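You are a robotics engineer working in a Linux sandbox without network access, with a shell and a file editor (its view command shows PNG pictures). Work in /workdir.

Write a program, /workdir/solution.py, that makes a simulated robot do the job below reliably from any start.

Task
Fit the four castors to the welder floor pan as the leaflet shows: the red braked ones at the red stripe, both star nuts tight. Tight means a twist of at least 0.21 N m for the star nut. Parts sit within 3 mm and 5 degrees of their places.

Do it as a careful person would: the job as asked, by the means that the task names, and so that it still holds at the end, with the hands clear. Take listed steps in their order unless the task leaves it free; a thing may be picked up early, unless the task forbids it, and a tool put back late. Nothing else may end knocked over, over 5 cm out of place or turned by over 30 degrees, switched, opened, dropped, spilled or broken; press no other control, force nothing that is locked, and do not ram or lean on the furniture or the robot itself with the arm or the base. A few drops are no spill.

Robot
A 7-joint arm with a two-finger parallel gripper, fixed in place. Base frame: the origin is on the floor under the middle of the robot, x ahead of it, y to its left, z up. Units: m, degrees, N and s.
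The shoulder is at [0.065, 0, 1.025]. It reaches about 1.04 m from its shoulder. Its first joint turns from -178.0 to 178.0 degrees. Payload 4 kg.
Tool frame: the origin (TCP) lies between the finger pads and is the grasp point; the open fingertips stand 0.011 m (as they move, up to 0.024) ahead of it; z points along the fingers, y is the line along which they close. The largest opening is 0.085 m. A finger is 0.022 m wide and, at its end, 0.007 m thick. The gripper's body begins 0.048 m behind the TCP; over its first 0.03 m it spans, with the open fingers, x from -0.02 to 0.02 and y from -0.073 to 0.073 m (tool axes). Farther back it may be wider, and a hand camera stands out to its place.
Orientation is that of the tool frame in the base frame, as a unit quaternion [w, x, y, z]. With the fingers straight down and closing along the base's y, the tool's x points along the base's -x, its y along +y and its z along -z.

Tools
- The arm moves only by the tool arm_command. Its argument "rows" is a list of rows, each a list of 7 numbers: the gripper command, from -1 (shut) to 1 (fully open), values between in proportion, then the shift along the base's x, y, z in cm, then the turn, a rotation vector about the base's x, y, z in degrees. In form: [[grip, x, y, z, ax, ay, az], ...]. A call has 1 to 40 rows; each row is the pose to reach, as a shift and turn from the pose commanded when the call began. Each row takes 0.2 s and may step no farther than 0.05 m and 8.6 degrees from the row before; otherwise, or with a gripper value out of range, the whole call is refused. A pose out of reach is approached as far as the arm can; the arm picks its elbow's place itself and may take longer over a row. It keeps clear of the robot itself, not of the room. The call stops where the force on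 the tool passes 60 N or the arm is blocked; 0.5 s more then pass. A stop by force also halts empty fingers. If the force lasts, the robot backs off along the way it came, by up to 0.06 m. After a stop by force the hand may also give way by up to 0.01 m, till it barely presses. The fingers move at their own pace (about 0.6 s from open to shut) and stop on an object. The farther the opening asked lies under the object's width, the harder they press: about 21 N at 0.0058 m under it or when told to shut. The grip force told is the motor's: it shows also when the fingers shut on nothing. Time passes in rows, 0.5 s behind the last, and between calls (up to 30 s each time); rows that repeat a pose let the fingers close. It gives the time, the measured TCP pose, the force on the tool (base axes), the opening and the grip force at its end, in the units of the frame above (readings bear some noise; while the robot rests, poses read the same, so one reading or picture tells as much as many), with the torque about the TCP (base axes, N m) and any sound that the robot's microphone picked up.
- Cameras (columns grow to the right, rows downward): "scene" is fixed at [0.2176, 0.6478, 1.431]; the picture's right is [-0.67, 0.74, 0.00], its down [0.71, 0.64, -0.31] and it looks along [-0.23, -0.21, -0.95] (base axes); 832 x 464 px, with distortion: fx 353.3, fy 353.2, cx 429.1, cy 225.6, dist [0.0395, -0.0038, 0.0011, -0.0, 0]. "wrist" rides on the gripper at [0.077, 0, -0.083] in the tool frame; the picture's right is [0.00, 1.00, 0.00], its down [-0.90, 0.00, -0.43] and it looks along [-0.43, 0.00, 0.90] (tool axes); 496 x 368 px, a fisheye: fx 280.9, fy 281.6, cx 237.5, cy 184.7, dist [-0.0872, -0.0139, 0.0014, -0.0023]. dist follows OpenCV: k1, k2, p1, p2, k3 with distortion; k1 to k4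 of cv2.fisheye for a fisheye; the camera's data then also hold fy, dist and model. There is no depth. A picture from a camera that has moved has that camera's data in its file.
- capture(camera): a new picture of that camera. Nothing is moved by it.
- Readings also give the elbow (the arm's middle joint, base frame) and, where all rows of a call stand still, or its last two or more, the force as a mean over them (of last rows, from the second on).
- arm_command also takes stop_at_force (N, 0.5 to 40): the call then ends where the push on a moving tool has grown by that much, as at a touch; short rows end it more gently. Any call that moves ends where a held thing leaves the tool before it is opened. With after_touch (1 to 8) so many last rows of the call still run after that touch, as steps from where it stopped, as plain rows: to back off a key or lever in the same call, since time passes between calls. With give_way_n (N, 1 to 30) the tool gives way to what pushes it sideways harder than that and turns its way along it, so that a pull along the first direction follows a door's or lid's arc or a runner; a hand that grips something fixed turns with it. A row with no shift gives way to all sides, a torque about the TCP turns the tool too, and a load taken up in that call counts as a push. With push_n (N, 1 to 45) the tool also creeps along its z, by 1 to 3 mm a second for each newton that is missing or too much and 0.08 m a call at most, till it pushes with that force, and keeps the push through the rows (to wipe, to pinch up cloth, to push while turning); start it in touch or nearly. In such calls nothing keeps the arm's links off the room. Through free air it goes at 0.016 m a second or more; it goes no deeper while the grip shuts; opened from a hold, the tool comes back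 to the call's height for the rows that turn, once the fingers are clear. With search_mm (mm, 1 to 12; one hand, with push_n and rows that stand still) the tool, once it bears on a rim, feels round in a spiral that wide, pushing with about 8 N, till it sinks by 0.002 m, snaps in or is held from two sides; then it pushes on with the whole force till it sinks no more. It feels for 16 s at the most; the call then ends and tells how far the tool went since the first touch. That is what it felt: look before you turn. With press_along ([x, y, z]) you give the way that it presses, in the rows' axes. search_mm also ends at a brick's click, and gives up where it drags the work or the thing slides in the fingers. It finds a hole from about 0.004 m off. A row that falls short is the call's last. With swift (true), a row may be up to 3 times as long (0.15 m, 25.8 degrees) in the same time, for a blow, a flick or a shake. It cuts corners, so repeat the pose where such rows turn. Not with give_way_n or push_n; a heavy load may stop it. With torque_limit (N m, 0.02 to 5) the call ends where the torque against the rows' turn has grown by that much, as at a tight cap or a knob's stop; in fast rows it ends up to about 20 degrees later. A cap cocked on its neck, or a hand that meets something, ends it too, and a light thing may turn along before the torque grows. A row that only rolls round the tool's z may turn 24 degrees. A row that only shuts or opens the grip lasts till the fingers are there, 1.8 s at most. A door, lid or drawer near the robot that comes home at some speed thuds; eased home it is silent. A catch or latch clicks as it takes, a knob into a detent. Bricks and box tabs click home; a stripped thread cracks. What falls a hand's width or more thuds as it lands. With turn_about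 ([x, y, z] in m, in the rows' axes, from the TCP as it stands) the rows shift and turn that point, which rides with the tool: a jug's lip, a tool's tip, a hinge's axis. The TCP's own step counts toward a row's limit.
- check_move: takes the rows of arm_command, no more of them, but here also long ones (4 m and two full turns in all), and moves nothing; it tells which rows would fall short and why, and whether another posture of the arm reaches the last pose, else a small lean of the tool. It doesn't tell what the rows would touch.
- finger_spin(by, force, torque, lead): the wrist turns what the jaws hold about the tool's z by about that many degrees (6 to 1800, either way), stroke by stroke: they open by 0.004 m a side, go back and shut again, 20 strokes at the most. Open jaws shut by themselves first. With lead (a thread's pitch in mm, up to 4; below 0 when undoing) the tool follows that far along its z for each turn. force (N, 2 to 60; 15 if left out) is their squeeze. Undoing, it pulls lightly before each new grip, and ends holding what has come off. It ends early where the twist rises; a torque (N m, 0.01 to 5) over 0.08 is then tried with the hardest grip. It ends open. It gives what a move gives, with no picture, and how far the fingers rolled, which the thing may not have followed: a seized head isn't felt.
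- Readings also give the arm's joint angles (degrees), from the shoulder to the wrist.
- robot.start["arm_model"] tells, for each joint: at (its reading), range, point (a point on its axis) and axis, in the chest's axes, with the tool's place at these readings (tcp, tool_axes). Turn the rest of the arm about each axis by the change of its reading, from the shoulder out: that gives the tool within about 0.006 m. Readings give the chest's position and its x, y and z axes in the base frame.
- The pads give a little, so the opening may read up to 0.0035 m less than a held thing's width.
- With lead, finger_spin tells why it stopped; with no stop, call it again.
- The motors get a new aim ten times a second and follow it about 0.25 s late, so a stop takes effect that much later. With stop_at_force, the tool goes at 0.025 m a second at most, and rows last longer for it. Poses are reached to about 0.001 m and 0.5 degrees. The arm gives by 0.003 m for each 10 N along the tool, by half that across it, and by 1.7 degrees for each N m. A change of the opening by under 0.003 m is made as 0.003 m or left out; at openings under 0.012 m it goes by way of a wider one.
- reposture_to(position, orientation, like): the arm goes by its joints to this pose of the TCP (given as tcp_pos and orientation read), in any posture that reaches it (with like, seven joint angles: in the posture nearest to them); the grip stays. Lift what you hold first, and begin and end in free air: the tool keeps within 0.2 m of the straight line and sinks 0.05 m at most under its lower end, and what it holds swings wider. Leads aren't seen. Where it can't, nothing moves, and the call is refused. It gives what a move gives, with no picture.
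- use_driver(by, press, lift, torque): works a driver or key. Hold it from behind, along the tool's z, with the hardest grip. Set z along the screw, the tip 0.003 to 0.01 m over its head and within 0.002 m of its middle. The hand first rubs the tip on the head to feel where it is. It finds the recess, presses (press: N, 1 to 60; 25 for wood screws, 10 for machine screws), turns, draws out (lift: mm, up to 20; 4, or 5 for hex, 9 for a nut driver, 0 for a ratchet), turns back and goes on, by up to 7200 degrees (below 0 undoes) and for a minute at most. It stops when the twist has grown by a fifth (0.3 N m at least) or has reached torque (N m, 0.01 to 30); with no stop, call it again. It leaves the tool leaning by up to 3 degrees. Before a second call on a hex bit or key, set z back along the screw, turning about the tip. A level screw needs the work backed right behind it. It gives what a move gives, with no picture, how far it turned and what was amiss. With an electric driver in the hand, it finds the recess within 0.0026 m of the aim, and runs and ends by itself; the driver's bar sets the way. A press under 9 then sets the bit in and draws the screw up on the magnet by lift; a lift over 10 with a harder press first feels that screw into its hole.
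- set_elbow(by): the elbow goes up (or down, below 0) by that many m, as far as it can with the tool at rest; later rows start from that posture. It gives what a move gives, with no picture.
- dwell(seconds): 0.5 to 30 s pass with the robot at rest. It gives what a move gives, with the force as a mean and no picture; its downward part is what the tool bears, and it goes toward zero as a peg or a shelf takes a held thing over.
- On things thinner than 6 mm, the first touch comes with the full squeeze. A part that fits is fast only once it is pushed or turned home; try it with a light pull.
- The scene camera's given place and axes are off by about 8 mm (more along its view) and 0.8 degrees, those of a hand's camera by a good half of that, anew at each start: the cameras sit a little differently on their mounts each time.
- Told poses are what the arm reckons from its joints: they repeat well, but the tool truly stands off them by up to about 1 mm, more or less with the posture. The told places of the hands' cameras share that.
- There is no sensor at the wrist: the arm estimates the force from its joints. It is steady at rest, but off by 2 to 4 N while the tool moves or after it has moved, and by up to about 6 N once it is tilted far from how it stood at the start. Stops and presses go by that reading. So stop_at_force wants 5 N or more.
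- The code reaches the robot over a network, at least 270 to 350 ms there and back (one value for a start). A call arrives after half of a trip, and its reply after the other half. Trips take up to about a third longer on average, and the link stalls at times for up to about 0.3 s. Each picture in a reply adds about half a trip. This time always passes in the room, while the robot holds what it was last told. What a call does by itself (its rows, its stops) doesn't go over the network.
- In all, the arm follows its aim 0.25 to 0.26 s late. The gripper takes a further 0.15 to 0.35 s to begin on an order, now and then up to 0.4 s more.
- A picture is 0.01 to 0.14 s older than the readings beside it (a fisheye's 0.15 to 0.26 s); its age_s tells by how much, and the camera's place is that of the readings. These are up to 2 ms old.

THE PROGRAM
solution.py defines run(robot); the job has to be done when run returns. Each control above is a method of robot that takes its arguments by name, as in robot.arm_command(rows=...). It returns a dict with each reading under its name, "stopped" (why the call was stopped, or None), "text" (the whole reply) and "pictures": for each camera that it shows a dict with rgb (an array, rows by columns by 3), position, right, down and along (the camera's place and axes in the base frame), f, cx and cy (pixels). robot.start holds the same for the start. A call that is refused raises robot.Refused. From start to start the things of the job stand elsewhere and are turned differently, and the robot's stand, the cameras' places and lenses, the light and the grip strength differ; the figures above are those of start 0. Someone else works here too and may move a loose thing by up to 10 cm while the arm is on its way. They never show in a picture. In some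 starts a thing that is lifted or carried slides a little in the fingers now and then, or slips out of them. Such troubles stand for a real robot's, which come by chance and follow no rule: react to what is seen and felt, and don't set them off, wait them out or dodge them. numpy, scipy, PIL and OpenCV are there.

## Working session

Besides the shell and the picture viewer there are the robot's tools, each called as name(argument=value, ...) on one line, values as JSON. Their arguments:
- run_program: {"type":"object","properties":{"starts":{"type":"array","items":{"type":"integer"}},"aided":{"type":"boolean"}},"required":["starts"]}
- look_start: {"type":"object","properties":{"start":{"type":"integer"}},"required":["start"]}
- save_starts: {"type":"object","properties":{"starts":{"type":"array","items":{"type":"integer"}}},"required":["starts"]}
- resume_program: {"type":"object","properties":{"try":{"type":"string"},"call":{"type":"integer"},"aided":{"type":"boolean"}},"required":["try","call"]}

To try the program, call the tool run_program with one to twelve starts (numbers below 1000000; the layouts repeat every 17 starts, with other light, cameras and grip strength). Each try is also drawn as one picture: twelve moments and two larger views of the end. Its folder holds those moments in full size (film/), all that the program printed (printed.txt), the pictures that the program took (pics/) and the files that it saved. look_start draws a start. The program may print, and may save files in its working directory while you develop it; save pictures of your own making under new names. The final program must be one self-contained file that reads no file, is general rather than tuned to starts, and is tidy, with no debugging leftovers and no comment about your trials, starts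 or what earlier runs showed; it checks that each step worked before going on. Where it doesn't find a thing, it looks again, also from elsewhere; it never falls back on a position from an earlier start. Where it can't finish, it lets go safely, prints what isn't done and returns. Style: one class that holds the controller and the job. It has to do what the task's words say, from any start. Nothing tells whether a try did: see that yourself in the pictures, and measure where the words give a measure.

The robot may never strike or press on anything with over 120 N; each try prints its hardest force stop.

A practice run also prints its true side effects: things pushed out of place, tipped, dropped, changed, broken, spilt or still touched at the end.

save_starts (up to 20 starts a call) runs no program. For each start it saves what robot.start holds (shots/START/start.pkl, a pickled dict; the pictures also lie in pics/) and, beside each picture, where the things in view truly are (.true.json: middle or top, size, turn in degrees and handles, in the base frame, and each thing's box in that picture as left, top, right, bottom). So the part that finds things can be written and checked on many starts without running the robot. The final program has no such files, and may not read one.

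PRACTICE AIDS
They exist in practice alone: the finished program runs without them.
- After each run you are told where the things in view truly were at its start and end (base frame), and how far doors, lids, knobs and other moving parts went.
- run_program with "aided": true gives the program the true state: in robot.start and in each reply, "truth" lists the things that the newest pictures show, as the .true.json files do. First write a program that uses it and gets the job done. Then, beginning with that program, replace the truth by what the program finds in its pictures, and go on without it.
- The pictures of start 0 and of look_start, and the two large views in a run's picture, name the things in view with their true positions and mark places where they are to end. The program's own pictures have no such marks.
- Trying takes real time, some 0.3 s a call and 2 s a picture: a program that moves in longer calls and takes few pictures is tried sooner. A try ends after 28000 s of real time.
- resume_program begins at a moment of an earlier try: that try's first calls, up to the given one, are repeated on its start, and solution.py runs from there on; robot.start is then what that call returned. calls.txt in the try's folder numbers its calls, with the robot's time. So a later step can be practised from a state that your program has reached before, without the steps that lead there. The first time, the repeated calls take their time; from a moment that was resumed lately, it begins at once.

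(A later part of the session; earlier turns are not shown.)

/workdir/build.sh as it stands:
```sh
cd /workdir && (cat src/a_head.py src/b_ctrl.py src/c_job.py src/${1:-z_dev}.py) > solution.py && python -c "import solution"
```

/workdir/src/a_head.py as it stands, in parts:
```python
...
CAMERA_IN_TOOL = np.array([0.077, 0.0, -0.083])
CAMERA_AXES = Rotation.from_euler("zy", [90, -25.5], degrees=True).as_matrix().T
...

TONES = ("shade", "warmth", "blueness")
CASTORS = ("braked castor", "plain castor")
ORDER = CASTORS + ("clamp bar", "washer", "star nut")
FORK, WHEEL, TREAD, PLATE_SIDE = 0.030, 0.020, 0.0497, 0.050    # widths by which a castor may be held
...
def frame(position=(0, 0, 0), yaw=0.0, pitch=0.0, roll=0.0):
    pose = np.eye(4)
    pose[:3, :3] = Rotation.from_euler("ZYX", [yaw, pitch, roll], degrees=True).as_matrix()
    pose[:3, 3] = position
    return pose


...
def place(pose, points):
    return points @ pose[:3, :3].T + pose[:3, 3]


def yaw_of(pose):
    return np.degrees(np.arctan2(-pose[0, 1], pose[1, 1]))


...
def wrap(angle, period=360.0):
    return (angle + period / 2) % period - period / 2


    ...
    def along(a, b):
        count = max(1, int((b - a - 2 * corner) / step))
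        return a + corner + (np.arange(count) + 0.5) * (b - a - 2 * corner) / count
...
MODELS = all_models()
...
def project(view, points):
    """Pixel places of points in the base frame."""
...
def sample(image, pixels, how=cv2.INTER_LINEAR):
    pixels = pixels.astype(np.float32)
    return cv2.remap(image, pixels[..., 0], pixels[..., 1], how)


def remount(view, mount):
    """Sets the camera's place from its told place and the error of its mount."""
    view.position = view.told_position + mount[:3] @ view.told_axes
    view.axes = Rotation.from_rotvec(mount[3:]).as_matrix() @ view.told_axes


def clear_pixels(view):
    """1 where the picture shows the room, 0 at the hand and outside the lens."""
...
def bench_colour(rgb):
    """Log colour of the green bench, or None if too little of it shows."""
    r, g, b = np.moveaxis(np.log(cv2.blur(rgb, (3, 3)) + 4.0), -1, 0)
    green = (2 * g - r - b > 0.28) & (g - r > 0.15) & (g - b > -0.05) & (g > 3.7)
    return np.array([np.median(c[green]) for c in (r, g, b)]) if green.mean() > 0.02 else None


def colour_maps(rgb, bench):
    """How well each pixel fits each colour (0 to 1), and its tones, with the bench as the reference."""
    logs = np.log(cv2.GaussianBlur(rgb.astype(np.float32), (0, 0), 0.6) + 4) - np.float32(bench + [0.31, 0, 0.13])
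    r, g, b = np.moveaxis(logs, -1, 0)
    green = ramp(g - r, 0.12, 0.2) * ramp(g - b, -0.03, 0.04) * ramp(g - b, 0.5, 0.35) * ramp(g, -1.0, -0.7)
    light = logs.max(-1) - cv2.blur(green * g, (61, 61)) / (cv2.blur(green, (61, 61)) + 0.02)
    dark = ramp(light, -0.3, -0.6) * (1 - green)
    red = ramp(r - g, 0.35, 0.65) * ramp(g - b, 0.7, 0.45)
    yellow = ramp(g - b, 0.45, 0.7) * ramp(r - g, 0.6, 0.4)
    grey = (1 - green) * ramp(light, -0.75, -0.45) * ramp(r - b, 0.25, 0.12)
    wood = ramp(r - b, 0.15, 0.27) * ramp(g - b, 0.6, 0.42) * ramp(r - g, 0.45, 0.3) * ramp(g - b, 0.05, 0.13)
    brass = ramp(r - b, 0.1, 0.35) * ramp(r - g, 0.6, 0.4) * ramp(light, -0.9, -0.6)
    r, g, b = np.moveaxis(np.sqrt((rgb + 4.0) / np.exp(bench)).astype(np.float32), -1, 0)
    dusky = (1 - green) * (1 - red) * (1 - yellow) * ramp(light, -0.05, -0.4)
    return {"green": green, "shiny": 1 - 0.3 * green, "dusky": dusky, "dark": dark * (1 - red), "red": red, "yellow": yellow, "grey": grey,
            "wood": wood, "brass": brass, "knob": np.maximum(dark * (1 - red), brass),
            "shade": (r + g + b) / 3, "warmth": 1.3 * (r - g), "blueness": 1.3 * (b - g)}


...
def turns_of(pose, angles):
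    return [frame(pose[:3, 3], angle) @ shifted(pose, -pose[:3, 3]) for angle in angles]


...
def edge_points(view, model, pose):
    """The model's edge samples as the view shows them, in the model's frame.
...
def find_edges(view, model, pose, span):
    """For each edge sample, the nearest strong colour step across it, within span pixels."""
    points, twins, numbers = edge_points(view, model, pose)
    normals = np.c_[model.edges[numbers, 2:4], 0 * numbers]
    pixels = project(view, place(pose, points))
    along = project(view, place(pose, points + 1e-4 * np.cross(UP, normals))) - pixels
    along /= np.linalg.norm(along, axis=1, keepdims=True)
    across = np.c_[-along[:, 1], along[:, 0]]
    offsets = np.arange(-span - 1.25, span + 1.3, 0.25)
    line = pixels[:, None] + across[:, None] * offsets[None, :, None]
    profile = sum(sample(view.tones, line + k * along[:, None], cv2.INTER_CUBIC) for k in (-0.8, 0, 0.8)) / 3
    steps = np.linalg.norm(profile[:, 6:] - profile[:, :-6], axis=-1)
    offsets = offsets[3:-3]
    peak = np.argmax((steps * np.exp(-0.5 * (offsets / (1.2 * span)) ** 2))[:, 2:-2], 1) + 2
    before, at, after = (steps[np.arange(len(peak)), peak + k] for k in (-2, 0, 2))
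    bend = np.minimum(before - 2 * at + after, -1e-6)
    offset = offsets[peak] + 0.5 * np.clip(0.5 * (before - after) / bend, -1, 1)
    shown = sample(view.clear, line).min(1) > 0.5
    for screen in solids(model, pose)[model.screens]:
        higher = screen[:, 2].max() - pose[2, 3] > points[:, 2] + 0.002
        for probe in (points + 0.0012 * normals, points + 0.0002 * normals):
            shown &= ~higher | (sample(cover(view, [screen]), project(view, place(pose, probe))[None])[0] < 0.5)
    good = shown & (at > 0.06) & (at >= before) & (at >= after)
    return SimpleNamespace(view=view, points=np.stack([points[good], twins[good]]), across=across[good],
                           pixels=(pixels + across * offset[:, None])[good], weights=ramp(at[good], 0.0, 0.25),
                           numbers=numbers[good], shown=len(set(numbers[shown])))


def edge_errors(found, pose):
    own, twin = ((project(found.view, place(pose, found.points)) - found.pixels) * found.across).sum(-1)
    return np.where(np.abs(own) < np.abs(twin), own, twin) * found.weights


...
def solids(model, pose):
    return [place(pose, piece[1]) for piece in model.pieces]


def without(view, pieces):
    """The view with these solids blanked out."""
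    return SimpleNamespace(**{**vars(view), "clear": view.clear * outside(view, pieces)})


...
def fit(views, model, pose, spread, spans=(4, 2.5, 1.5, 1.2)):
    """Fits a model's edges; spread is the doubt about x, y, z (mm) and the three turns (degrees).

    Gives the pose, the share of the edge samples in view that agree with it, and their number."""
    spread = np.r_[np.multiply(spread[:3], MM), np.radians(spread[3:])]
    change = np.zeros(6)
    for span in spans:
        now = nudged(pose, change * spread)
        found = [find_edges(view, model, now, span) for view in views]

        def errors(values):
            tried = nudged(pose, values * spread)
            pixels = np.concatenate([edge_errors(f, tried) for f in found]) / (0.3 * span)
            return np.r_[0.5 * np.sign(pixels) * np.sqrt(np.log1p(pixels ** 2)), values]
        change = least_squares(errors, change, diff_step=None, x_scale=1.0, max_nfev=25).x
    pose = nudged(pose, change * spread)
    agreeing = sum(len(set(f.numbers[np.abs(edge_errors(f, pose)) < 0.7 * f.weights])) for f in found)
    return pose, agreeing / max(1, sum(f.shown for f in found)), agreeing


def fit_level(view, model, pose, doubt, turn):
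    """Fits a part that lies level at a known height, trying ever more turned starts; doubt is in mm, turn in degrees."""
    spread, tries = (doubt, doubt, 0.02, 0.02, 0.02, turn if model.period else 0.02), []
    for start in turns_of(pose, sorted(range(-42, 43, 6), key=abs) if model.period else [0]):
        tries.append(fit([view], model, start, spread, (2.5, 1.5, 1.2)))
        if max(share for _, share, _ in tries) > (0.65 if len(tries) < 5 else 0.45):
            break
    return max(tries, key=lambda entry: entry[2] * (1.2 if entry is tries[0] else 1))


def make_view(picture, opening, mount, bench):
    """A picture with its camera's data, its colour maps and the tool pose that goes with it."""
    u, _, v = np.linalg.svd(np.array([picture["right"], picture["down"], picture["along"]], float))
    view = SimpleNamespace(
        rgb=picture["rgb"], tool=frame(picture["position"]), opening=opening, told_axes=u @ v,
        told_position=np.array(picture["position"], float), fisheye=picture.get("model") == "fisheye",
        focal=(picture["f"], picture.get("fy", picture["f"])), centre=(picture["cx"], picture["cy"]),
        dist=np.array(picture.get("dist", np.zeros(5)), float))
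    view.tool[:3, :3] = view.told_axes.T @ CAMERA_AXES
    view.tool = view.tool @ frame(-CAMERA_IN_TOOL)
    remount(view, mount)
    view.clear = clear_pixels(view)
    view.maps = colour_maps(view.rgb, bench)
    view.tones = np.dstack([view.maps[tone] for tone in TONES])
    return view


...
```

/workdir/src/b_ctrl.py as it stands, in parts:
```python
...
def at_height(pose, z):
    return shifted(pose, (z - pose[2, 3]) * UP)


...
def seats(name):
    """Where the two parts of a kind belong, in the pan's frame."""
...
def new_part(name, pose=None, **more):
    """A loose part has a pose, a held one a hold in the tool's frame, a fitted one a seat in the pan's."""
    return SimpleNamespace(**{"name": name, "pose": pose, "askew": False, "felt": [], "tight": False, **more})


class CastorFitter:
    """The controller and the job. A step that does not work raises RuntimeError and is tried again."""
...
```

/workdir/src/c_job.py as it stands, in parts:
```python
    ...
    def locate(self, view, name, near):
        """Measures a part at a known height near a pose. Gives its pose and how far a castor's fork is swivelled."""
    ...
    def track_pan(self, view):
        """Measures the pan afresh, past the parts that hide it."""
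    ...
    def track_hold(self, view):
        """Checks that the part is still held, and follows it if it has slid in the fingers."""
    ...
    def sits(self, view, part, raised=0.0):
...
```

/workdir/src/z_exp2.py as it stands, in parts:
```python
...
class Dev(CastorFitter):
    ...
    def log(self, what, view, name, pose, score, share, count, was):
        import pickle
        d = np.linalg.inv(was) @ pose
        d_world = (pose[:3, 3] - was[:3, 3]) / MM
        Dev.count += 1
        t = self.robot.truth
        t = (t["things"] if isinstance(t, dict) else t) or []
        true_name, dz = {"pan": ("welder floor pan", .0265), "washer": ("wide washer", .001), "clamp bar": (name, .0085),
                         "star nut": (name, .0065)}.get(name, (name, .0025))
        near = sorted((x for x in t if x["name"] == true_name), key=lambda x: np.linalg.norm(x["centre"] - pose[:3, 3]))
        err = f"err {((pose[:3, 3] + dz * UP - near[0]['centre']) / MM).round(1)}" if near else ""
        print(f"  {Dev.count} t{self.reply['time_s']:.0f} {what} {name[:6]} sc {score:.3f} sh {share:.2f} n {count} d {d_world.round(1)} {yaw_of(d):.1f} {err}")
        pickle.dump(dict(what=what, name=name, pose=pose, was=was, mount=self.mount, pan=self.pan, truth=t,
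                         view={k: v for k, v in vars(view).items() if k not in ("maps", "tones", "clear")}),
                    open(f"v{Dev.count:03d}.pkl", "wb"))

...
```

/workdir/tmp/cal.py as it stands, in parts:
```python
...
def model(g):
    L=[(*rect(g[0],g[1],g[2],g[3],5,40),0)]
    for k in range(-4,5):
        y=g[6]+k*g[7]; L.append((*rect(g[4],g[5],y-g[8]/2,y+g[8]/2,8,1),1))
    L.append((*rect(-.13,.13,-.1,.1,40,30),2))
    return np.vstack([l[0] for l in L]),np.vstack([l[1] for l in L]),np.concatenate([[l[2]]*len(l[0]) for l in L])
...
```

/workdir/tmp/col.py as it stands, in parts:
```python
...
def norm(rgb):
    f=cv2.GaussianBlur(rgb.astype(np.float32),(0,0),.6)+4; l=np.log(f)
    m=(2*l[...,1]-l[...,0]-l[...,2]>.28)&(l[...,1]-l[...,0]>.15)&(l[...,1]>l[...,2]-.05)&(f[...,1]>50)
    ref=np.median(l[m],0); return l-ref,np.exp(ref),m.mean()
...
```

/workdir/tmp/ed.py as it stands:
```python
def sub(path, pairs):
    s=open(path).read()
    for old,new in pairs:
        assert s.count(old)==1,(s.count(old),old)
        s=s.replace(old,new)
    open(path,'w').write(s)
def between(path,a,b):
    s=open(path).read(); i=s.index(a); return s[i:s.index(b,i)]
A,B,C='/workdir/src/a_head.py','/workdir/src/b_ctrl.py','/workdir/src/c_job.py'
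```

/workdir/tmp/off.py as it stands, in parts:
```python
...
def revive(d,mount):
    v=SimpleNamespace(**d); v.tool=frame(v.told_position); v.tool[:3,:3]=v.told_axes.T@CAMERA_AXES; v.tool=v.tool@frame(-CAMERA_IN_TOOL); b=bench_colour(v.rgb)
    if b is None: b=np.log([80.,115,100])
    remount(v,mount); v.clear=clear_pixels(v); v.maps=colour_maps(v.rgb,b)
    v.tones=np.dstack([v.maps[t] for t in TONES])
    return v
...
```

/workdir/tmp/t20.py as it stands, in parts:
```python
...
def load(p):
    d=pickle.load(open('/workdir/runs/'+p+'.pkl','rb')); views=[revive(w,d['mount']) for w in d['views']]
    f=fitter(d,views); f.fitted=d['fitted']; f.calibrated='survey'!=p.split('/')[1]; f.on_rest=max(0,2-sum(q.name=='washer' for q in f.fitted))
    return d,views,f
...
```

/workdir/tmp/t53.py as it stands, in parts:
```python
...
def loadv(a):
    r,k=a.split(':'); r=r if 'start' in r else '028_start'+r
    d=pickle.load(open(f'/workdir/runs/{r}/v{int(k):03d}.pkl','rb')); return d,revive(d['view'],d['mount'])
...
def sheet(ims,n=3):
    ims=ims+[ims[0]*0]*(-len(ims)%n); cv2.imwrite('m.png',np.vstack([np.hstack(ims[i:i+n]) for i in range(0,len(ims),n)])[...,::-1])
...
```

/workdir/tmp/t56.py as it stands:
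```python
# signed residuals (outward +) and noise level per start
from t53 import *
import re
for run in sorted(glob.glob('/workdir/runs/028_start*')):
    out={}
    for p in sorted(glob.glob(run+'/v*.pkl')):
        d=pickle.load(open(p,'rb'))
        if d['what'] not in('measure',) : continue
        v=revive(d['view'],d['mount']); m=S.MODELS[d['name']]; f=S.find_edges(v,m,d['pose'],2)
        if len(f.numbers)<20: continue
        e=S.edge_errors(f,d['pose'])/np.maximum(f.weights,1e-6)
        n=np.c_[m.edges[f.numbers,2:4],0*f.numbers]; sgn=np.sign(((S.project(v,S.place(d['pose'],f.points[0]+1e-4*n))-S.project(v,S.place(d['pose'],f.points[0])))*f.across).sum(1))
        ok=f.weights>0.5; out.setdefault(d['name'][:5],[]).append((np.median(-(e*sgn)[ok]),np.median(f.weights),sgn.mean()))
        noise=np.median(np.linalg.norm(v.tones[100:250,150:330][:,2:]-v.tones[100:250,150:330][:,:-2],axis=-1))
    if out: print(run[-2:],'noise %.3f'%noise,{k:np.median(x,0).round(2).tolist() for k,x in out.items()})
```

```bash
cd /workdir/tmp; cat > e61.py <<'EOF'
from ed import *
sub(A,[('''    r, g, b = np.moveaxis(np.sqrt((rgb + 4.0) / np.exp(bench)).astype(np.float32), -1, 0)
''','''    r, g, b = np.moveaxis(0.55 * cv2.GaussianBlur(np.float32(rgb / np.exp(bench)), (0, 0), 0.6), -1, 0)
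''')])
EOF
cp ../src/a_head.py a_head.bak2; cat > t57.py <<'EOF'
# pan tracking benchmark: weak views, error against the run's own consensus for the same true place
from t53 import *
import re, importlib
def revive2(d,mount):
    v=SimpleNamespace(**d); old=v.__dict__.pop('oldclear',None); b=S.bench_colour(v.rgb)
    if b is None: b=np.log([80.,115,100])
    v.tool=frame(v.told_position); v.tool[:3,:3]=v.told_axes.T@CAMERA_AXES; v.tool=v.tool@frame(-CAMERA_IN_TOOL)
    S.remount(v,mount); v.clear=S.clear_pixels(v); v.maps=S.colour_maps(v.rgb,b); v.tones=np.dstack([v.maps[t] for t in S.TONES]); return v
def tr(d,name):
    n={'pan':'welder floor pan','washer':'wide washer'}.get(name,name)
    c=sorted((x for x in d['truth'] if x['name']==n),key=lambda x:np.linalg.norm(x['centre']-d['pose'][:3,3]))
    return c[0] if c else None
def fitted_of(d):
    out=[]
    for x in d['truth']:
        n={'wide washer':'washer'}.get(x['name'],x['name'])
        if n in S.ORDER:
            for s in S.seats(n):
                p=d['pan']@s
                if np.hypot(*(p[:2,3]-x['centre'][:2]))<0.004 and x['centre'][2]-p[2,3]<0.06:
                    out+=S.solids(S.MODELS[n],S.at_height(p,x['centre'][2]-{'washer':.001,'clamp bar':.0085,'star nut':.0065}.get(n,.0025)))
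    return out
if __name__=='__main__':
  E=[]
  for run in sorted(glob.glob('/workdir/runs/02[78]_start*')):
    L={int(m.group(1)):int(m.group(2)) for m in re.finditer(r'  (\d+) t\d+ pan pan sc \S+ sh \S+ n (\d+)',open(run+'/log.txt').read())}
    D={k:pickle.load(open(run+f'/v{k:03d}.pkl','rb')) for k in L}
    for k,d in D.items():
        t=tr(d,'pan')
        if L[k]>125 or t is None: continue
        ref=[o['pose'] for j,o in D.items() if L[j]>150 and abs(j-k)<14 and (u:=tr(o,'pan')) and u['centre']==t['centre'] and u['yaw']==t['yaw']]
        if not ref: continue
        v=S.without(revive2(d['view'],d['mount']),fitted_of(d))
        f=S.CastorFitter.__new__(S.CastorFitter); f.pan=d['was']; f.fitted=[]; got=[]; f.log=lambda *a: got.append(a)
        f.track_pan(v); spot=S.place(np.linalg.inv(d['pose']),v.tool[:3,3])*(1,1,0); r=np.median([S.place(p,spot) for p in ref],0)
        e0,e1=[np.hypot(*(S.place(p,spot)-r)[:2])*1000 for p in (d['pose'],f.pan)]
        E.append((e0,e1,L[k],got[0][-2],got[0][-3]))
        if max(e0,e1)>1.3: print(run[-11:],k,np.round(E[-1],1))
  E=np.array(E); print(len(E),'pct 50/90/99/100'); print(np.percentile(E,[0,50,90,99,100],axis=0).round(2))
EOF
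time python t57.py; python e61.py; (cd ..; sh build.sh); python t57.py
```

```text
028_start60 20 [  3.    0.3  91.  107.    0.9]
028_start62 80 [  1.6   1.7 121.  165.    0.9]
028_start62 94 [  1.1   1.4 119.  172.    0.9]
028_start62 96 [  1.7   1.9 119.  154.    0.9]
62 pct 50/90/99/100
[[9.0000e-02 2.0000e-02 6.3000e+01 7.4000e+01 6.8000e-01]
 [3.1000e-01 3.0000e-01 1.1050e+02 1.3750e+02 9.2000e-01]
 [9.7000e-01 8.6000e-01 1.2290e+02 1.6500e+02 9.8000e-01]
 [2.2100e+00 1.7300e+00 1.2439e+02 1.7924e+02 9.9000e-01]
 [3.0000e+00 1.8500e+00 1.2500e+02 1.8900e+02 9.9000e-01]]
028_start60 20 [  3.    0.3  91.  112.    0.9]
028_start62 80 [  1.6   2.  121.  165.    0.9]
028_start62 94 [  1.1   1.4 119.  174.    0.9]
028_start62 96 [  1.7   2.  119.  146.    0.9]
62 pct 50/90/99/100
[[9.0000e-02 1.0000e-01 6.3000e+01 7.5000e+01 8.8000e-01]
 [3.1000e-01 3.2000e-01 1.1050e+02 1.4200e+02 9.5000e-01]
 [9.7000e-01 9.4000e-01 1.2290e+02 1.6590e+02 9.8000e-01]
 [2.2100e+00 1.9800e+00 1.2439e+02 1.9178e+02 9.9000e-01]
 [3.0000e+00 2.0100e+00 1.2500e+02 1.9300e+02 9.9000e-01]]
real	0m22.041s
user	0m21.325s
sys	0m0.803s
```

```bash
cd /workdir/tmp; cat > e62.py <<'EOF'
from ed import *
sub(A,[('''    Gives the pose, the share of the edge samples in view that agree with it, and their number."""''',
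'''    Gives the pose, the share of the edge samples in view that agree with it, and the strength of these."""'''),
('''    agreeing = sum(len(set(f.numbers[np.abs(edge_errors(f, pose)) < 0.7 * f.weights])) for f in found)
    return pose, agreeing / max(1, sum(f.shown for f in found)), agreeing
''','''    strengths = np.zeros((len(found), len(model.edges)))
    for row, f in zip(strengths, found):
        np.maximum.at(row, f.numbers, f.weights * (np.abs(edge_errors(f, pose)) < 0.8 * f.weights))
    return pose, np.count_nonzero(strengths) / max(1, sum(f.shown for f in found)), np.sum(strengths ** 2)
''')])
EOF
python e62.py; (cd ..; sh build.sh); cat > t58.py <<'EOF'
# part measurement benchmark
from t57 import *
import multiprocessing as mp
DZ={'washer':.001,'clamp bar':.0085,'star nut':.0065}
def one(a):
    p,bias=a; d=pickle.load(open(p,'rb'))
    if d['what']=='pan' or d['what'] not in WHAT or not any(k in d['name'] for k in NAMES): return None
    name=d['name']; t=tr(d,name); v=revive2(d['view'],d['mount']); m=S.MODELS[name]
    f=S.CastorFitter.__new__(S.CastorFitter); got=[]; f.log=lambda *a: got.append(a); ok=True
    if d['what']=='measure':
        try: f.locate(v,name,d['was'])
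        except RuntimeError: ok=False
    elif d['what']=='hold':
        f.tool=v.tool; f.opening=v.opening; f.held=S.new_part(name,hold=np.linalg.inv(v.tool)@d['was'],width=v.opening); f.track_hold(v)
    elif d['what']=='grasp':
        pose,share,count=S.fit_level(v,m,d['was'],1.5,2); got.append((0,0,0,pose,0,share,count,0))
    else:
        f.pan=d['pan']; f.track_pan=lambda v: True; ok=f.sits(v,S.new_part(name,seat=np.linalg.inv(d['pan'])@d['was']))
    _,_,_,pose,score,share,count,_=got[-1]
    def err(pose):
        if t is None: return 99,99,99
        e=(pose[:3,3]+DZ.get(name,.0025)*S.UP-t['centre'])*1000-bias
        return np.hypot(*e[:2]),e[2],(S.wrap(S.yaw_of(pose)-t['yaw'],90) if m.period else 0)
    return p.split('/')[3][1:].replace('_start',':')+':'+p[-7:-4],d['what'],name,ok,score,share,count,*err(pose),*err(d['pose']),t['tilt'] if t else 99
WHAT=sys.argv[1].split(',') if len(sys.argv)>1 else []; NAMES=sys.argv[2].split(',') if len(sys.argv)>2 else ['']
if __name__=='__main__':
    cv2.setNumThreads(1); jobs=[]
    for run in sorted(glob.glob('/workdir/runs/'+(sys.argv[3] if len(sys.argv)>3 else '02[789]')+'_start*')):
        e=[np.array(m.group(1).split(),float) for m in re.finditer(r'pan pan .*err \[(.*)\]',open(run+'/log.txt').read())]
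        if e: jobs+=[(p,np.median(e,0)) for p in sorted(glob.glob(run+'/v*.pkl'))]
    R=[r for r in mp.Pool(2).map(one,jobs,8) if r]; pickle.dump(R,open('bench.pkl','wb'))
    for r in R:
        if (not r[3] or r[7]>1.8 or abs(r[9])>2.6 or abs(r[8])>2.2) and not (r[7]>5 and r[10]>5 and not r[3]): print(r[0],r[1],r[2][:5],'OK ' if r[3] else 'REJ','sc%.2f sh%.2f n%.0f | xy %.1f z %.1f yaw %.1f | old %.1f %.1f %.1f tilt %d'%r[4:])
    for w in WHAT:
        for n in S.ORDER:
            a=np.array([r[4:10] for r in R if r[1]==w and r[2]==n and r[7]<1.8 and abs(r[9])<2.6],float)
            if len(a): print(w,n[:6],len(a),'sh',np.percentile(a[:,1],[0,10,50]).round(2),'n',np.percentile(a[:,2],[0,10,50]).round(),'yaw rms %.1f'%np.sqrt(np.mean(a[:,5]**2)))
EOF
export OMP_NUM_THREADS=1 OPENBLAS_NUM_THREADS=1; time python t58.py measure,grasp,sits
```

```text
27:43:032 grasp plain OK  sc0.00 sh0.54 n4 | xy 1.1 z -1.2 yaw -5.5 | old 0.4 -1.2 -0.1 tilt 0
27:46:004 measure brake OK  sc0.66 sh0.58 n76 | xy 1.9 z -4.0 yaw -0.2 | old 2.2 -4.0 -1.6 tilt 9
27:46:005 grasp brake OK  sc0.00 sh0.69 n71 | xy 1.4 z -5.0 yaw -1.9 | old 1.6 -5.0 -2.6 tilt 9
27:46:043 grasp plain OK  sc0.00 sh0.55 n9 | xy 2.6 z -1.0 yaw 1.0 | old 2.3 -1.0 0.3 tilt 0
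27:46:056 measure plain REJ sc0.49 sh0.37 n20 | xy 0.9 z -0.0 yaw -5.3 | old 1.4 -0.0 -0.4 tilt 0
27:46:057 grasp plain OK  sc0.00 sh0.37 n7 | xy 2.0 z -1.0 yaw 2.3 | old 1.9 -1.0 2.1 tilt 2
27:47:051 measure plain REJ sc0.48 sh0.56 n30 | xy 1.2 z -0.0 yaw 0.7 | old 1.2 -0.0 0.8 tilt 0
27:48:031 grasp plain OK  sc0.00 sh0.41 n15 | xy 0.7 z -0.1 yaw -3.4 | old 0.4 -0.1 0.7 tilt 0
28:60:024 sits plain REJ sc0.27 sh0.33 n11 | xy 1.0 z 0.0 yaw 0.3 | old 0.3 0.0 -40.6 tilt 0
28:60:027 sits plain REJ sc0.30 sh0.46 n46 | xy 1.3 z 0.0 yaw 0.3 | old 1.7 0.0 0.3 tilt 0
28:60:032 measure plain REJ sc0.67 sh0.26 n11 | xy 2.0 z 0.0 yaw 1.2 | old 1.9 0.0 -0.0 tilt 0
28:60:035 measure plain REJ sc0.67 sh0.28 n11 | xy 2.1 z 0.0 yaw 0.3 | old 1.7 0.0 0.2 tilt 0
28:60:045 grasp plain OK  sc0.00 sh0.39 n14 | xy 0.9 z -1.0 yaw -3.2 | old 1.2 -1.0 -0.2 tilt 1
28:62:002 grasp brake OK  sc0.00 sh0.72 n56 | xy 1.8 z -0.4 yaw 0.1 | old 1.8 -0.4 -0.0 tilt 0
28:62:020 measure plain REJ sc0.53 sh0.45 n14 | xy 0.1 z 0.6 yaw 1.1 | old 0.6 0.6 1.7 tilt 0
28:62:035 grasp plain OK  sc0.00 sh0.44 n26 | xy 0.9 z 0.6 yaw -2.9 | old 1.3 0.6 -0.6 tilt 0
28:62:037 measure plain REJ sc0.59 sh0.44 n14 | xy 0.8 z 0.6 yaw -1.5 | old 0.3 0.6 -2.9 tilt 0
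28:62:040 measure plain REJ sc0.57 sh0.41 n15 | xy 0.8 z 0.6 yaw 1.4 | old 0.7 0.6 2.0 tilt 0
28:66:038 sits plain REJ sc0.39 sh0.24 n20 | xy 0.9 z -0.2 yaw 37.9 | old 0.3 -0.2 0.7 tilt 0
28:66:041 sits plain REJ sc0.34 sh0.54 n44 | xy 0.5 z 0.0 yaw -0.1 | old 0.8 0.0 -0.1 tilt 0
28:67:048 sits clamp REJ sc0.61 sh0.77 n134 | xy 0.8 z 0.1 yaw -0.4 | old 0.7 0.1 -0.4 tilt 0
28:67:051 sits clamp REJ sc0.69 sh0.82 n141 | xy 0.4 z 0.2 yaw -0.4 | old 0.4 0.2 -0.8 tilt 0
28:67:068 sits washe REJ sc-0.15 sh0.31 n19 | xy 1.5 z -24.2 yaw 0.0 | old 1.4 -24.2 0.0 tilt 90
28:68:020 measure plain REJ sc0.55 sh0.44 n16 | xy 0.4 z 0.1 yaw 1.0 | old 0.2 0.1 1.8 tilt 0
28:68:025 measure plain REJ sc0.55 sh0.49 n20 | xy 1.1 z 0.1 yaw 0.3 | old 0.9 0.1 1.2 tilt 0
measure braked 53 sh [0.53 0.64 0.72] n [42. 51. 96.] yaw rms 0.4
measure plain  61 sh [0.41 0.49 0.6 ] n [11. 15. 28.] yaw rms 0.6
measure clamp  25 sh [0.66 0.81 0.9 ] n [105. 134. 148.] yaw rms 0.4
measure washer 23 sh [0.86 0.9  0.94] n [39. 66. 77.] yaw rms 0.0
measure star n 22 sh [0.75 0.85 0.95] n [48. 53. 61.] yaw rms 0.0
grasp braked 49 sh [0.27 0.53 0.69] n [ 4. 22. 49.] yaw rms 0.7
grasp plain  49 sh [0.24 0.33 0.52] n [ 2.  4. 14.] yaw rms 0.5
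grasp clamp  25 sh [0.51 0.69 0.81] n [ 46.  79. 105.] yaw rms 0.5
grasp washer 23 sh [0.64 0.72 0.81] n [27. 33. 43.] yaw rms 0.0
grasp star n 21 sh [0.23 0.7  0.81] n [15. 40. 51.] yaw rms 0.0
sits braked 34 sh [0.57 0.6  0.71] n [21. 28. 42.] yaw rms 0.4
sits plain  37 sh [0.33 0.53 0.68] n [11. 49. 79.] yaw rms 0.4
sits clamp  26 sh [0.57 0.67 0.74] n [ 81. 112. 123.] yaw rms 0.4
sits washer 22 sh [0.31 0.61 0.7 ] n [19. 34. 49.] yaw rms 0.0
sits star n 40 sh [0.77 0.82 0.88] n [34. 49. 55.] yaw rms 0.0
real	1m28.127s
user	2m46.438s
sys	0m6.343s
```

```bash
cd /workdir/tmp; cat > t59.py <<'EOF'
from t57 import *
ims=[]
for a in sys.argv[1:]:
    d,_=loadv(a); v=revive2(d['view'],d['mount']); m=S.MODELS[d['name']]
    pose,sh,n=S.fit_level(v,m,d['pose'] if d['what']!='grasp' else d['was'],2,3); k=3
    im=cv2.resize(np.clip(255*(v.rgb/160.)**0.8,0,255).astype(np.uint8),None,fx=k,fy=k,interpolation=cv2.INTER_CUBIC)
    f=S.find_edges(v,m,pose,2.5); e=np.abs(S.edge_errors(f,pose))/f.weights
    p,_,_=S.edge_points(v,m,pose); px=(S.project(v,S.place(pose,p))+.5)*k-.5
    for x,y in px: cv2.circle(im,(int(round(x)),int(round(y))),0,(255,0,255),-1)
    for (x,y),o in zip((f.pixels+.5)*k-.5,e): cv2.circle(im,(int(round(x)),int(round(y))),1,(0,255,0) if o<.8 else (255,160,0),-1)
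    c=px.mean(0); im=cv2.getRectSubPix(im,(330,330),(float(round(c[0]))-.5,float(round(c[1]))-.5)); cv2.putText(im,a+' %.2f %.0f'%(sh,n),(4,14),0,0.5,(255,255,0),1); ims.append(im)
sheet(ims)
EOF
python t59.py 62:20 62:40 68:20 60:32 027_start46:56 027_start43:32
```

```text
(no output)
```

View /workdir/tmp/m.png

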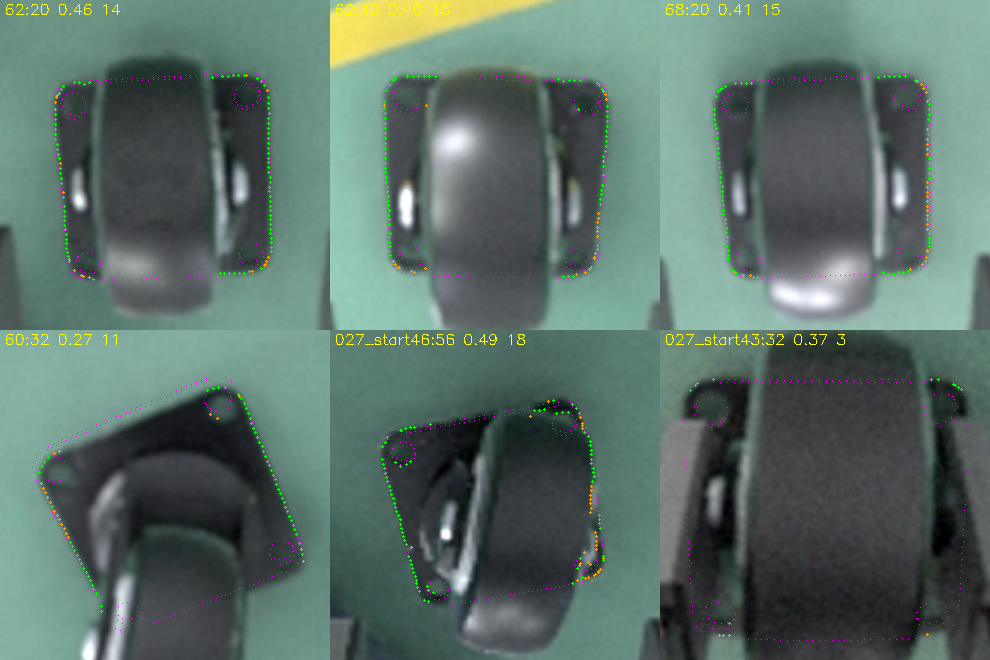

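```bash
cd /workdir/tmp; cat > e63.py <<'EOF'
from ed import *
sub(A,[('''    r, g, b = np.moveaxis(0.55 * cv2.GaussianBlur(np.float32(rgb / np.exp(bench)), (0, 0), 0.6), -1, 0)
''','''    r, g, b = np.moveaxis(np.sqrt((rgb + 4.0) / np.exp(bench)).astype(np.float32), -1, 0)
'''),
('''    profile = sum(sample(view.tones, line + k * along[:, None], cv2.INTER_CUBIC) for k in (-0.8, 0, 0.8)) / 3
    steps = np.linalg.norm(profile[:, 6:] - profile[:, :-6], axis=-1)
    offsets = offsets[3:-3]
''','''    profile = sum(sample(view.light, line + k * along[:, None], cv2.INTER_CUBIC) for k in (-1, 0, 1)) / 3
    profile = profile / (profile.mean(1, keepdims=True).clip(0) + 0.1) ** 0.75 @ TONE_MIX.T / 4
    steps = np.linalg.norm(profile[:, 8:] - profile[:, :-8], axis=-1)
    offsets = offsets[4:-4]
'''),
('offsets = np.arange(-span - 1.25, span + 1.3, 0.25)','offsets = np.arange(-span - 1.5, span + 1.55, 0.25)'),
('''    view.tones = np.dstack([view.maps[tone] for tone in TONES])
''','''    view.light = np.float32(np.minimum(view.rgb / np.exp(bench), 1.8) ** 2.2)     # in which blur does not shift edges
'''),
('''TONES = ("shade", "warmth", "blueness")
''','''TONES = ("shade", "warmth", "blueness")
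TONE_MIX = np.array([(1 / 3, 1 / 3, 1 / 3), (1.3, -1.3, 0), (0, -1.3, 1.3)])
'''),
('''    spread, tries = (doubt, doubt, 0.02, 0.02, 0.02, turn if model.period else 0.02), []
    for start in turns_of(pose, sorted(range(-42, 43, 6), key=abs) if model.period else [0]):
        tries.append(fit([view], model, start, spread, (2.5, 1.5, 1.2)))
        if max(share for _, share, _ in tries) > (0.65 if len(tries) < 5 else 0.45):
            break
    return max(tries, key=lambda entry: entry[2] * (1.2 if entry is tries[0] else 1))
''','''    spread = (doubt, doubt, 0.02, 0.02, 0.02, turn if model.period else 0.02)
    best = first = fit([view], model, pose, spread, (2.5, 1.5, 1.2))
    for start in turns_of(pose, sorted(range(-42, 43, 6), key=abs) if model.period else [0]):
        if best[1] < 0.65:
            best = max(best, fit([view], model, start, spread), key=lambda entry: entry[2])
    return best if best[2] > 1.2 * first[2] + 5 else first
''')])
EOF
python e63.py; sed -i 's/v.tones=np.dstack(\[v.maps\[t\] for t in S.TONES\])/v.light=np.float32(np.minimum(v.rgb\/np.exp(b),1.8)**2.2)/' t57.py; sed -i 's/    v.tones=np.dstack(\[v.maps\[t\] for t in TONES\])/    v.light=np.float32(np.minimum(v.rgb\/np.exp(b),1.8)**2.2)/' off.py; sed -i 's/noise=np.median.*/noise=0/' t56.py; sed -i 's/"maps", "tones", "clear"/"maps", "light", "clear"/' ../src/z_*.py; (cd ..; sh build.sh); export OMP_NUM_THREADS=1 OPENBLAS_NUM_THREADS=1; python t56.py | head -7| cut -c1-150; time python t58.py measure,grasp,sits;  python t57.py
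```

```text
60 noise 0.000 {'brake': [-0.23, 0.77, 1.0], 'plain': [0.2, 0.65, 1.0], 'clamp': [0.07, 1.0, 1.0], 'washe': [-0.4, 0.92, 1.0], 'star ': [-0.26, 1.0, 1
61 noise 0.000 {'brake': [-0.19, 1.0, 1.0], 'plain': [0.02, 0.81, 1.0], 'clamp': [-0.07, 1.0, 1.0], 'washe': [-0.29, 1.0, 1.0], 'star ': [-0.27, 1.0, 
62 noise 0.000 {'brake': [-0.18, 1.0, 1.0], 'plain': [0.04, 0.62, 1.0], 'clamp': [-0.16, 1.0, 1.0], 'washe': [-0.28, 1.0, 1.0], 'star ': [-0.25, 1.0, 
63 noise 0.000 {'brake': [-0.19, 1.0, 1.0], 'plain': [0.06, 0.96, 1.0], 'clamp': [-0.12, 1.0, 1.0], 'washe': [-0.42, 1.0, 1.0], 'star ': [-0.42, 1.0, 
64 noise 0.000 {'brake': [-0.17, 0.98, 1.0], 'plain': [0.38, 0.66, 1.0], 'clamp': [-0.09, 1.0, 1.0], 'washe': [-0.35, 1.0, 1.0]}
65 noise 0.000 {'brake': [-0.2, 1.0, 1.0], 'plain': [0.01, 0.66, 1.0], 'clamp': [-0.06, 1.0, 1.0], 'washe': [-0.27, 1.0, 1.0], 'star ': [-0.23, 1.0, 1
66 noise 0.000 {'brake': [-0.13, 1.0, 1.0], 'plain': [-0.03, 0.58, 1.0], 'clamp': [0.24, 1.0, 1.0], 'washe': [-0.12, 1.0, 1.0], 'star ': [-0.12, 1.0, 
27:46:002 grasp brake OK  sc0.00 sh0.66 n69 | xy 2.1 z -1.0 yaw 0.1 | old 1.7 -1.0 -0.1 tilt 0
27:46:004 measure brake OK  sc0.66 sh0.66 n97 | xy 1.4 z -4.0 yaw -0.8 | old 2.2 -4.0 -1.6 tilt 9
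27:46:005 grasp brake OK  sc0.00 sh0.59 n69 | xy 2.3 z -5.0 yaw -2.1 | old 1.6 -5.0 -2.6 tilt 9
27:46:043 grasp plain OK  sc0.00 sh0.64 n18 | xy 2.4 z -1.0 yaw 0.5 | old 2.3 -1.0 0.3 tilt 0
27:46:056 measure plain REJ sc0.49 sh0.46 n31 | xy 1.7 z -0.0 yaw -1.1 | old 1.4 -0.0 -0.4 tilt 0
27:46:057 grasp plain OK  sc0.00 sh0.35 n12 | xy 2.4 z -1.0 yaw 2.6 | old 1.9 -1.0 2.1 tilt 2
28:60:024 sits plain REJ sc0.28 sh0.40 n17 | xy 1.1 z 0.0 yaw -0.2 | old 0.3 0.0 -40.6 tilt 0
28:60:027 sits plain REJ sc0.29 sh0.52 n68 | xy 0.8 z 0.0 yaw 0.3 | old 1.7 0.0 0.3 tilt 0
28:62:037 measure plain REJ sc0.59 sh0.46 n22 | xy 0.4 z 0.6 yaw -0.9 | old 0.3 0.6 -2.9 tilt 0
28:62:040 measure plain REJ sc0.57 sh0.44 n28 | xy 1.0 z 0.6 yaw 0.9 | old 0.7 0.6 2.0 tilt 0
28:62:082 sits clamp OK  sc0.62 sh0.65 n102 | xy 1.9 z -0.9 yaw 0.5 | old 1.6 -0.9 1.6 tilt 0
28:66:038 sits plain REJ sc0.32 sh0.61 n34 | xy 0.3 z -0.2 yaw -0.2 | old 0.3 -0.2 0.7 tilt 0
28:66:041 sits plain REJ sc0.34 sh0.59 n65 | xy 0.4 z 0.0 yaw -0.2 | old 0.8 0.0 -0.1 tilt 0
28:67:048 sits clamp REJ sc0.62 sh0.66 n117 | xy 0.6 z 0.1 yaw -0.4 | old 0.7 0.1 -0.4 tilt 0
28:67:051 sits clamp REJ sc0.69 sh0.61 n108 | xy 0.4 z 0.2 yaw -1.0 | old 0.4 0.2 -0.8 tilt 0
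28:67:068 sits washe REJ sc-0.15 sh0.34 n23 | xy 1.4 z -24.2 yaw 0.0 | old 1.4 -24.2 0.0 tilt 90
29:50:069 measure star  REJ sc0.45 sh0.55 n35 | xy 1.2 z -0.1 yaw 0.0 | old 0.9 -0.1 0.0 tilt 0
measure braked 54 sh [0.59 0.66 0.78] n [ 56.  75. 115.] yaw rms 0.4
measure plain  64 sh [0.44 0.56 0.67] n [22. 30. 49.] yaw rms 0.4
measure clamp  25 sh [0.66 0.72 0.84] n [114. 123. 140.] yaw rms 0.4
measure washer 23 sh [0.62 0.66 0.77] n [38. 58. 65.] yaw rms 0.0
measure star n 22 sh [0.55 0.8  0.93] n [35. 51. 60.] yaw rms 0.0
grasp braked 48 sh [0.48 0.58 0.76] n [ 7. 23. 59.] yaw rms 0.7
grasp plain  53 sh [0.3  0.38 0.59] n [ 5.  7. 24.] yaw rms 0.6
grasp clamp  25 sh [0.49 0.56 0.67] n [45. 58. 93.] yaw rms 0.4
grasp washer 23 sh [0.49 0.61 0.72] n [25. 32. 40.] yaw rms 0.0
grasp star n 21 sh [0.31 0.38 0.52] n [20. 24. 33.] yaw rms 0.0
sits braked 34 sh [0.48 0.63 0.71] n [23. 37. 54.] yaw rms 0.4
sits plain  38 sh [0.4  0.6  0.68] n [17. 68. 98.] yaw rms 0.3
sits clamp  25 sh [0.58 0.63 0.71] n [ 90. 106. 121.] yaw rms 0.4
sits washer 22 sh [0.34 0.47 0.6 ] n [23. 34. 45.] yaw rms 0.0
sits star n 40 sh [0.59 0.7  0.8 ] n [38. 45. 51.] yaw rms 0.0
028_start60 15 [  0.7   1.3  81.  109.6   1. ]
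028_start60 20 [ 3.   0.4 91.  83.   0.9]
028_start62 80 [  1.6   2.1 121.  123.4   0.8]
028_start62 94 [  1.1   1.6 119.  129.9   0.8]
028_start62 96 [  1.7   2.2 119.  102.8   0.8]
62 pct 50/90/99/100
[[9.0000e-02 1.6000e-01 6.3000e+01 6.5260e+01 7.6000e-01]
 [3.1000e-01 5.5000e-01 1.1050e+02 1.2216e+02 9.3000e-01]
 [9.7000e-01 1.0600e+00 1.2290e+02 1.4619e+02 9.8000e-01]
 [2.2100e+00 2.1600e+00 1.2439e+02 1.6062e+02 9.9000e-01]
 [3.0000e+00 2.2000e+00 1.2500e+02 1.6358e+02 9.9000e-01]]
real	2m13.017s
user	4m14.278s
sys	0m7.268s
```

```bash
cd /workdir/tmp; cat > e64.py <<'EOF'
from ed import *
sub(A,[('''(profile.mean(1, keepdims=True).clip(0) + 0.1) ** 0.75 @ TONE_MIX.T / 4''','''(profile.mean(1, keepdims=True).clip(0) + 0.15) ** 0.65 @ TONE_MIX.T * 0.38'''),
('''1.8) ** 2.2)     # in which blur does not shift edges''','''2.2) ** 1.4)     # a scale in which blur hardly shifts edges''')])
EOF
python e64.py; sed -i 's/,1.8)\*\*2.2)/,2.2)**1.4)/' t57.py off.py; (cd ..; sh build.sh); export OMP_NUM_THREADS=1 OPENBLAS_NUM_THREADS=1; python t56.py | head -4| cut -c1-170; time python t58.py measure,grasp,sits;  python t57.py | tail -5
```

```text
60 noise 0.000 {'brake': [-0.1, 0.72, 1.0], 'plain': [0.01, 0.73, 1.0], 'clamp': [-0.09, 1.0, 1.0], 'washe': [-0.24, 0.91, 1.0], 'star ': [-0.02, 1.0, 1.0]}
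61 noise 0.000 {'brake': [-0.05, 0.98, 1.0], 'plain': [-0.14, 0.92, 1.0], 'clamp': [-0.08, 1.0, 1.0], 'washe': [-0.07, 1.0, 1.0], 'star ': [-0.15, 1.0, 1.0]}
62 noise 0.000 {'brake': [-0.15, 1.0, 1.0], 'plain': [-0.08, 0.69, 1.0], 'clamp': [-0.14, 1.0, 1.0], 'washe': [-0.06, 1.0, 1.0], 'star ': [-0.09, 1.0, 1.0]}
63 noise 0.000 {'brake': [-0.11, 1.0, 1.0], 'plain': [-0.02, 0.99, 1.0], 'clamp': [-0.22, 1.0, 1.0], 'washe': [-0.28, 1.0, 1.0], 'star ': [-0.37, 1.0, 1.0]}
27:46:004 measure brake OK  sc0.66 sh0.67 n101 | xy 1.2 z -4.0 yaw 1.1 | old 2.2 -4.0 -1.6 tilt 9
27:46:005 grasp brake OK  sc0.00 sh0.66 n75 | xy 1.4 z -5.0 yaw -2.0 | old 1.6 -5.0 -2.6 tilt 9
27:46:043 grasp plain OK  sc0.00 sh0.72 n25 | xy 2.2 z -1.0 yaw 0.4 | old 2.3 -1.0 0.3 tilt 0
27:46:056 measure plain REJ sc0.49 sh0.55 n46 | xy 1.6 z -0.0 yaw -0.6 | old 1.4 -0.0 -0.4 tilt 0
27:46:057 grasp plain OK  sc0.00 sh0.33 n13 | xy 2.9 z -1.0 yaw -2.4 | old 1.9 -1.0 2.1 tilt 2
27:52:034 grasp plain OK  sc0.00 sh0.51 n13 | xy 1.7 z 0.2 yaw 3.7 | old 1.0 0.2 3.1 tilt 0
28:60:024 sits plain REJ sc0.25 sh0.31 n25 | xy 2.0 z 0.0 yaw 3.6 | old 0.3 0.0 -40.6 tilt 0
28:60:027 sits plain REJ sc0.29 sh0.52 n70 | xy 1.1 z 0.0 yaw 0.1 | old 1.7 0.0 0.3 tilt 0
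28:62:037 measure plain REJ sc0.59 sh0.35 n24 | xy 0.7 z 0.6 yaw -1.8 | old 0.3 0.6 -2.9 tilt 0
28:62:040 measure plain REJ sc0.57 sh0.40 n29 | xy 0.8 z 0.6 yaw 1.5 | old 0.7 0.6 2.0 tilt 0
28:64:039 measure plain REJ sc0.54 sh0.48 n37 | xy 1.1 z 0.2 yaw 0.8 | old 1.2 0.2 2.2 tilt 0
28:65:016 sits brake OK  sc0.30 sh0.61 n59 | xy 1.8 z 0.3 yaw -0.1 | old 1.5 0.3 -0.2 tilt 0
28:66:038 sits plain REJ sc0.32 sh0.62 n40 | xy 0.5 z -0.2 yaw 0.3 | old 0.3 -0.2 0.7 tilt 0
28:66:041 sits plain REJ sc0.34 sh0.66 n73 | xy 0.5 z 0.0 yaw -0.3 | old 0.8 0.0 -0.1 tilt 0
28:67:048 sits clamp REJ sc0.61 sh0.72 n128 | xy 0.8 z 0.1 yaw -0.5 | old 0.7 0.1 -0.4 tilt 0
28:67:051 sits clamp REJ sc0.68 sh0.81 n139 | xy 0.3 z 0.2 yaw -0.4 | old 0.4 0.2 -0.8 tilt 0
28:67:068 sits washe REJ sc-0.15 sh0.38 n25 | xy 1.5 z -24.2 yaw 0.0 | old 1.4 -24.2 0.0 tilt 90
28:68:020 measure plain REJ sc0.55 sh0.46 n33 | xy 0.2 z 0.1 yaw 0.8 | old 0.2 0.1 1.8 tilt 0
measure braked 54 sh [0.55 0.66 0.74] n [ 54.  69. 108.] yaw rms 0.4
measure plain  64 sh [0.35 0.51 0.69] n [23. 33. 58.] yaw rms 0.6
measure clamp  25 sh [0.76 0.84 0.89] n [128. 137. 147.] yaw rms 0.3
measure washer 23 sh [0.82 0.87 0.91] n [51. 72. 77.] yaw rms 0.0
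measure star n 22 sh [0.89 0.89 0.97] n [57. 57. 62.] yaw rms 0.0
grasp braked 50 sh [0.42 0.57 0.71] n [ 6. 25. 61.] yaw rms 0.9
grasp plain  52 sh [0.28 0.42 0.58] n [ 5.  9. 33.] yaw rms 0.5
grasp clamp  25 sh [0.5  0.63 0.75] n [ 60.  69. 101.] yaw rms 0.4
grasp washer 23 sh [0.67 0.68 0.77] n [26. 35. 42.] yaw rms 0.0
grasp star n 21 sh [0.25 0.36 0.64] n [16. 23. 40.] yaw rms 0.0
sits braked 33 sh [0.55 0.63 0.7 ] n [25. 35. 49.] yaw rms 0.4
sits plain  37 sh [0.52 0.59 0.66] n [ 40.  73. 101.] yaw rms 0.3
sits clamp  26 sh [0.52 0.67 0.74] n [ 86. 109. 126.] yaw rms 0.3
sits washer 22 sh [0.38 0.55 0.72] n [25. 41. 52.] yaw rms 0.0
sits star n 40 sh [0.75 0.78 0.87] n [47. 50. 56.] yaw rms 0.0
[[9.0000e-02 3.0000e-02 6.3000e+01 7.0210e+01 8.2000e-01]
 [3.1000e-01 4.0000e-01 1.1050e+02 1.2812e+02 9.8000e-01]
 [9.7000e-01 9.7000e-01 1.2290e+02 1.5442e+02 1.0000e+00]
 [2.2100e+00 1.9600e+00 1.2439e+02 1.7221e+02 1.0000e+00]
 [3.0000e+00 1.9600e+00 1.2500e+02 1.7306e+02 1.0000e+00]]
real	2m15.522s
user	4m19.530s
sys	0m7.280s
```

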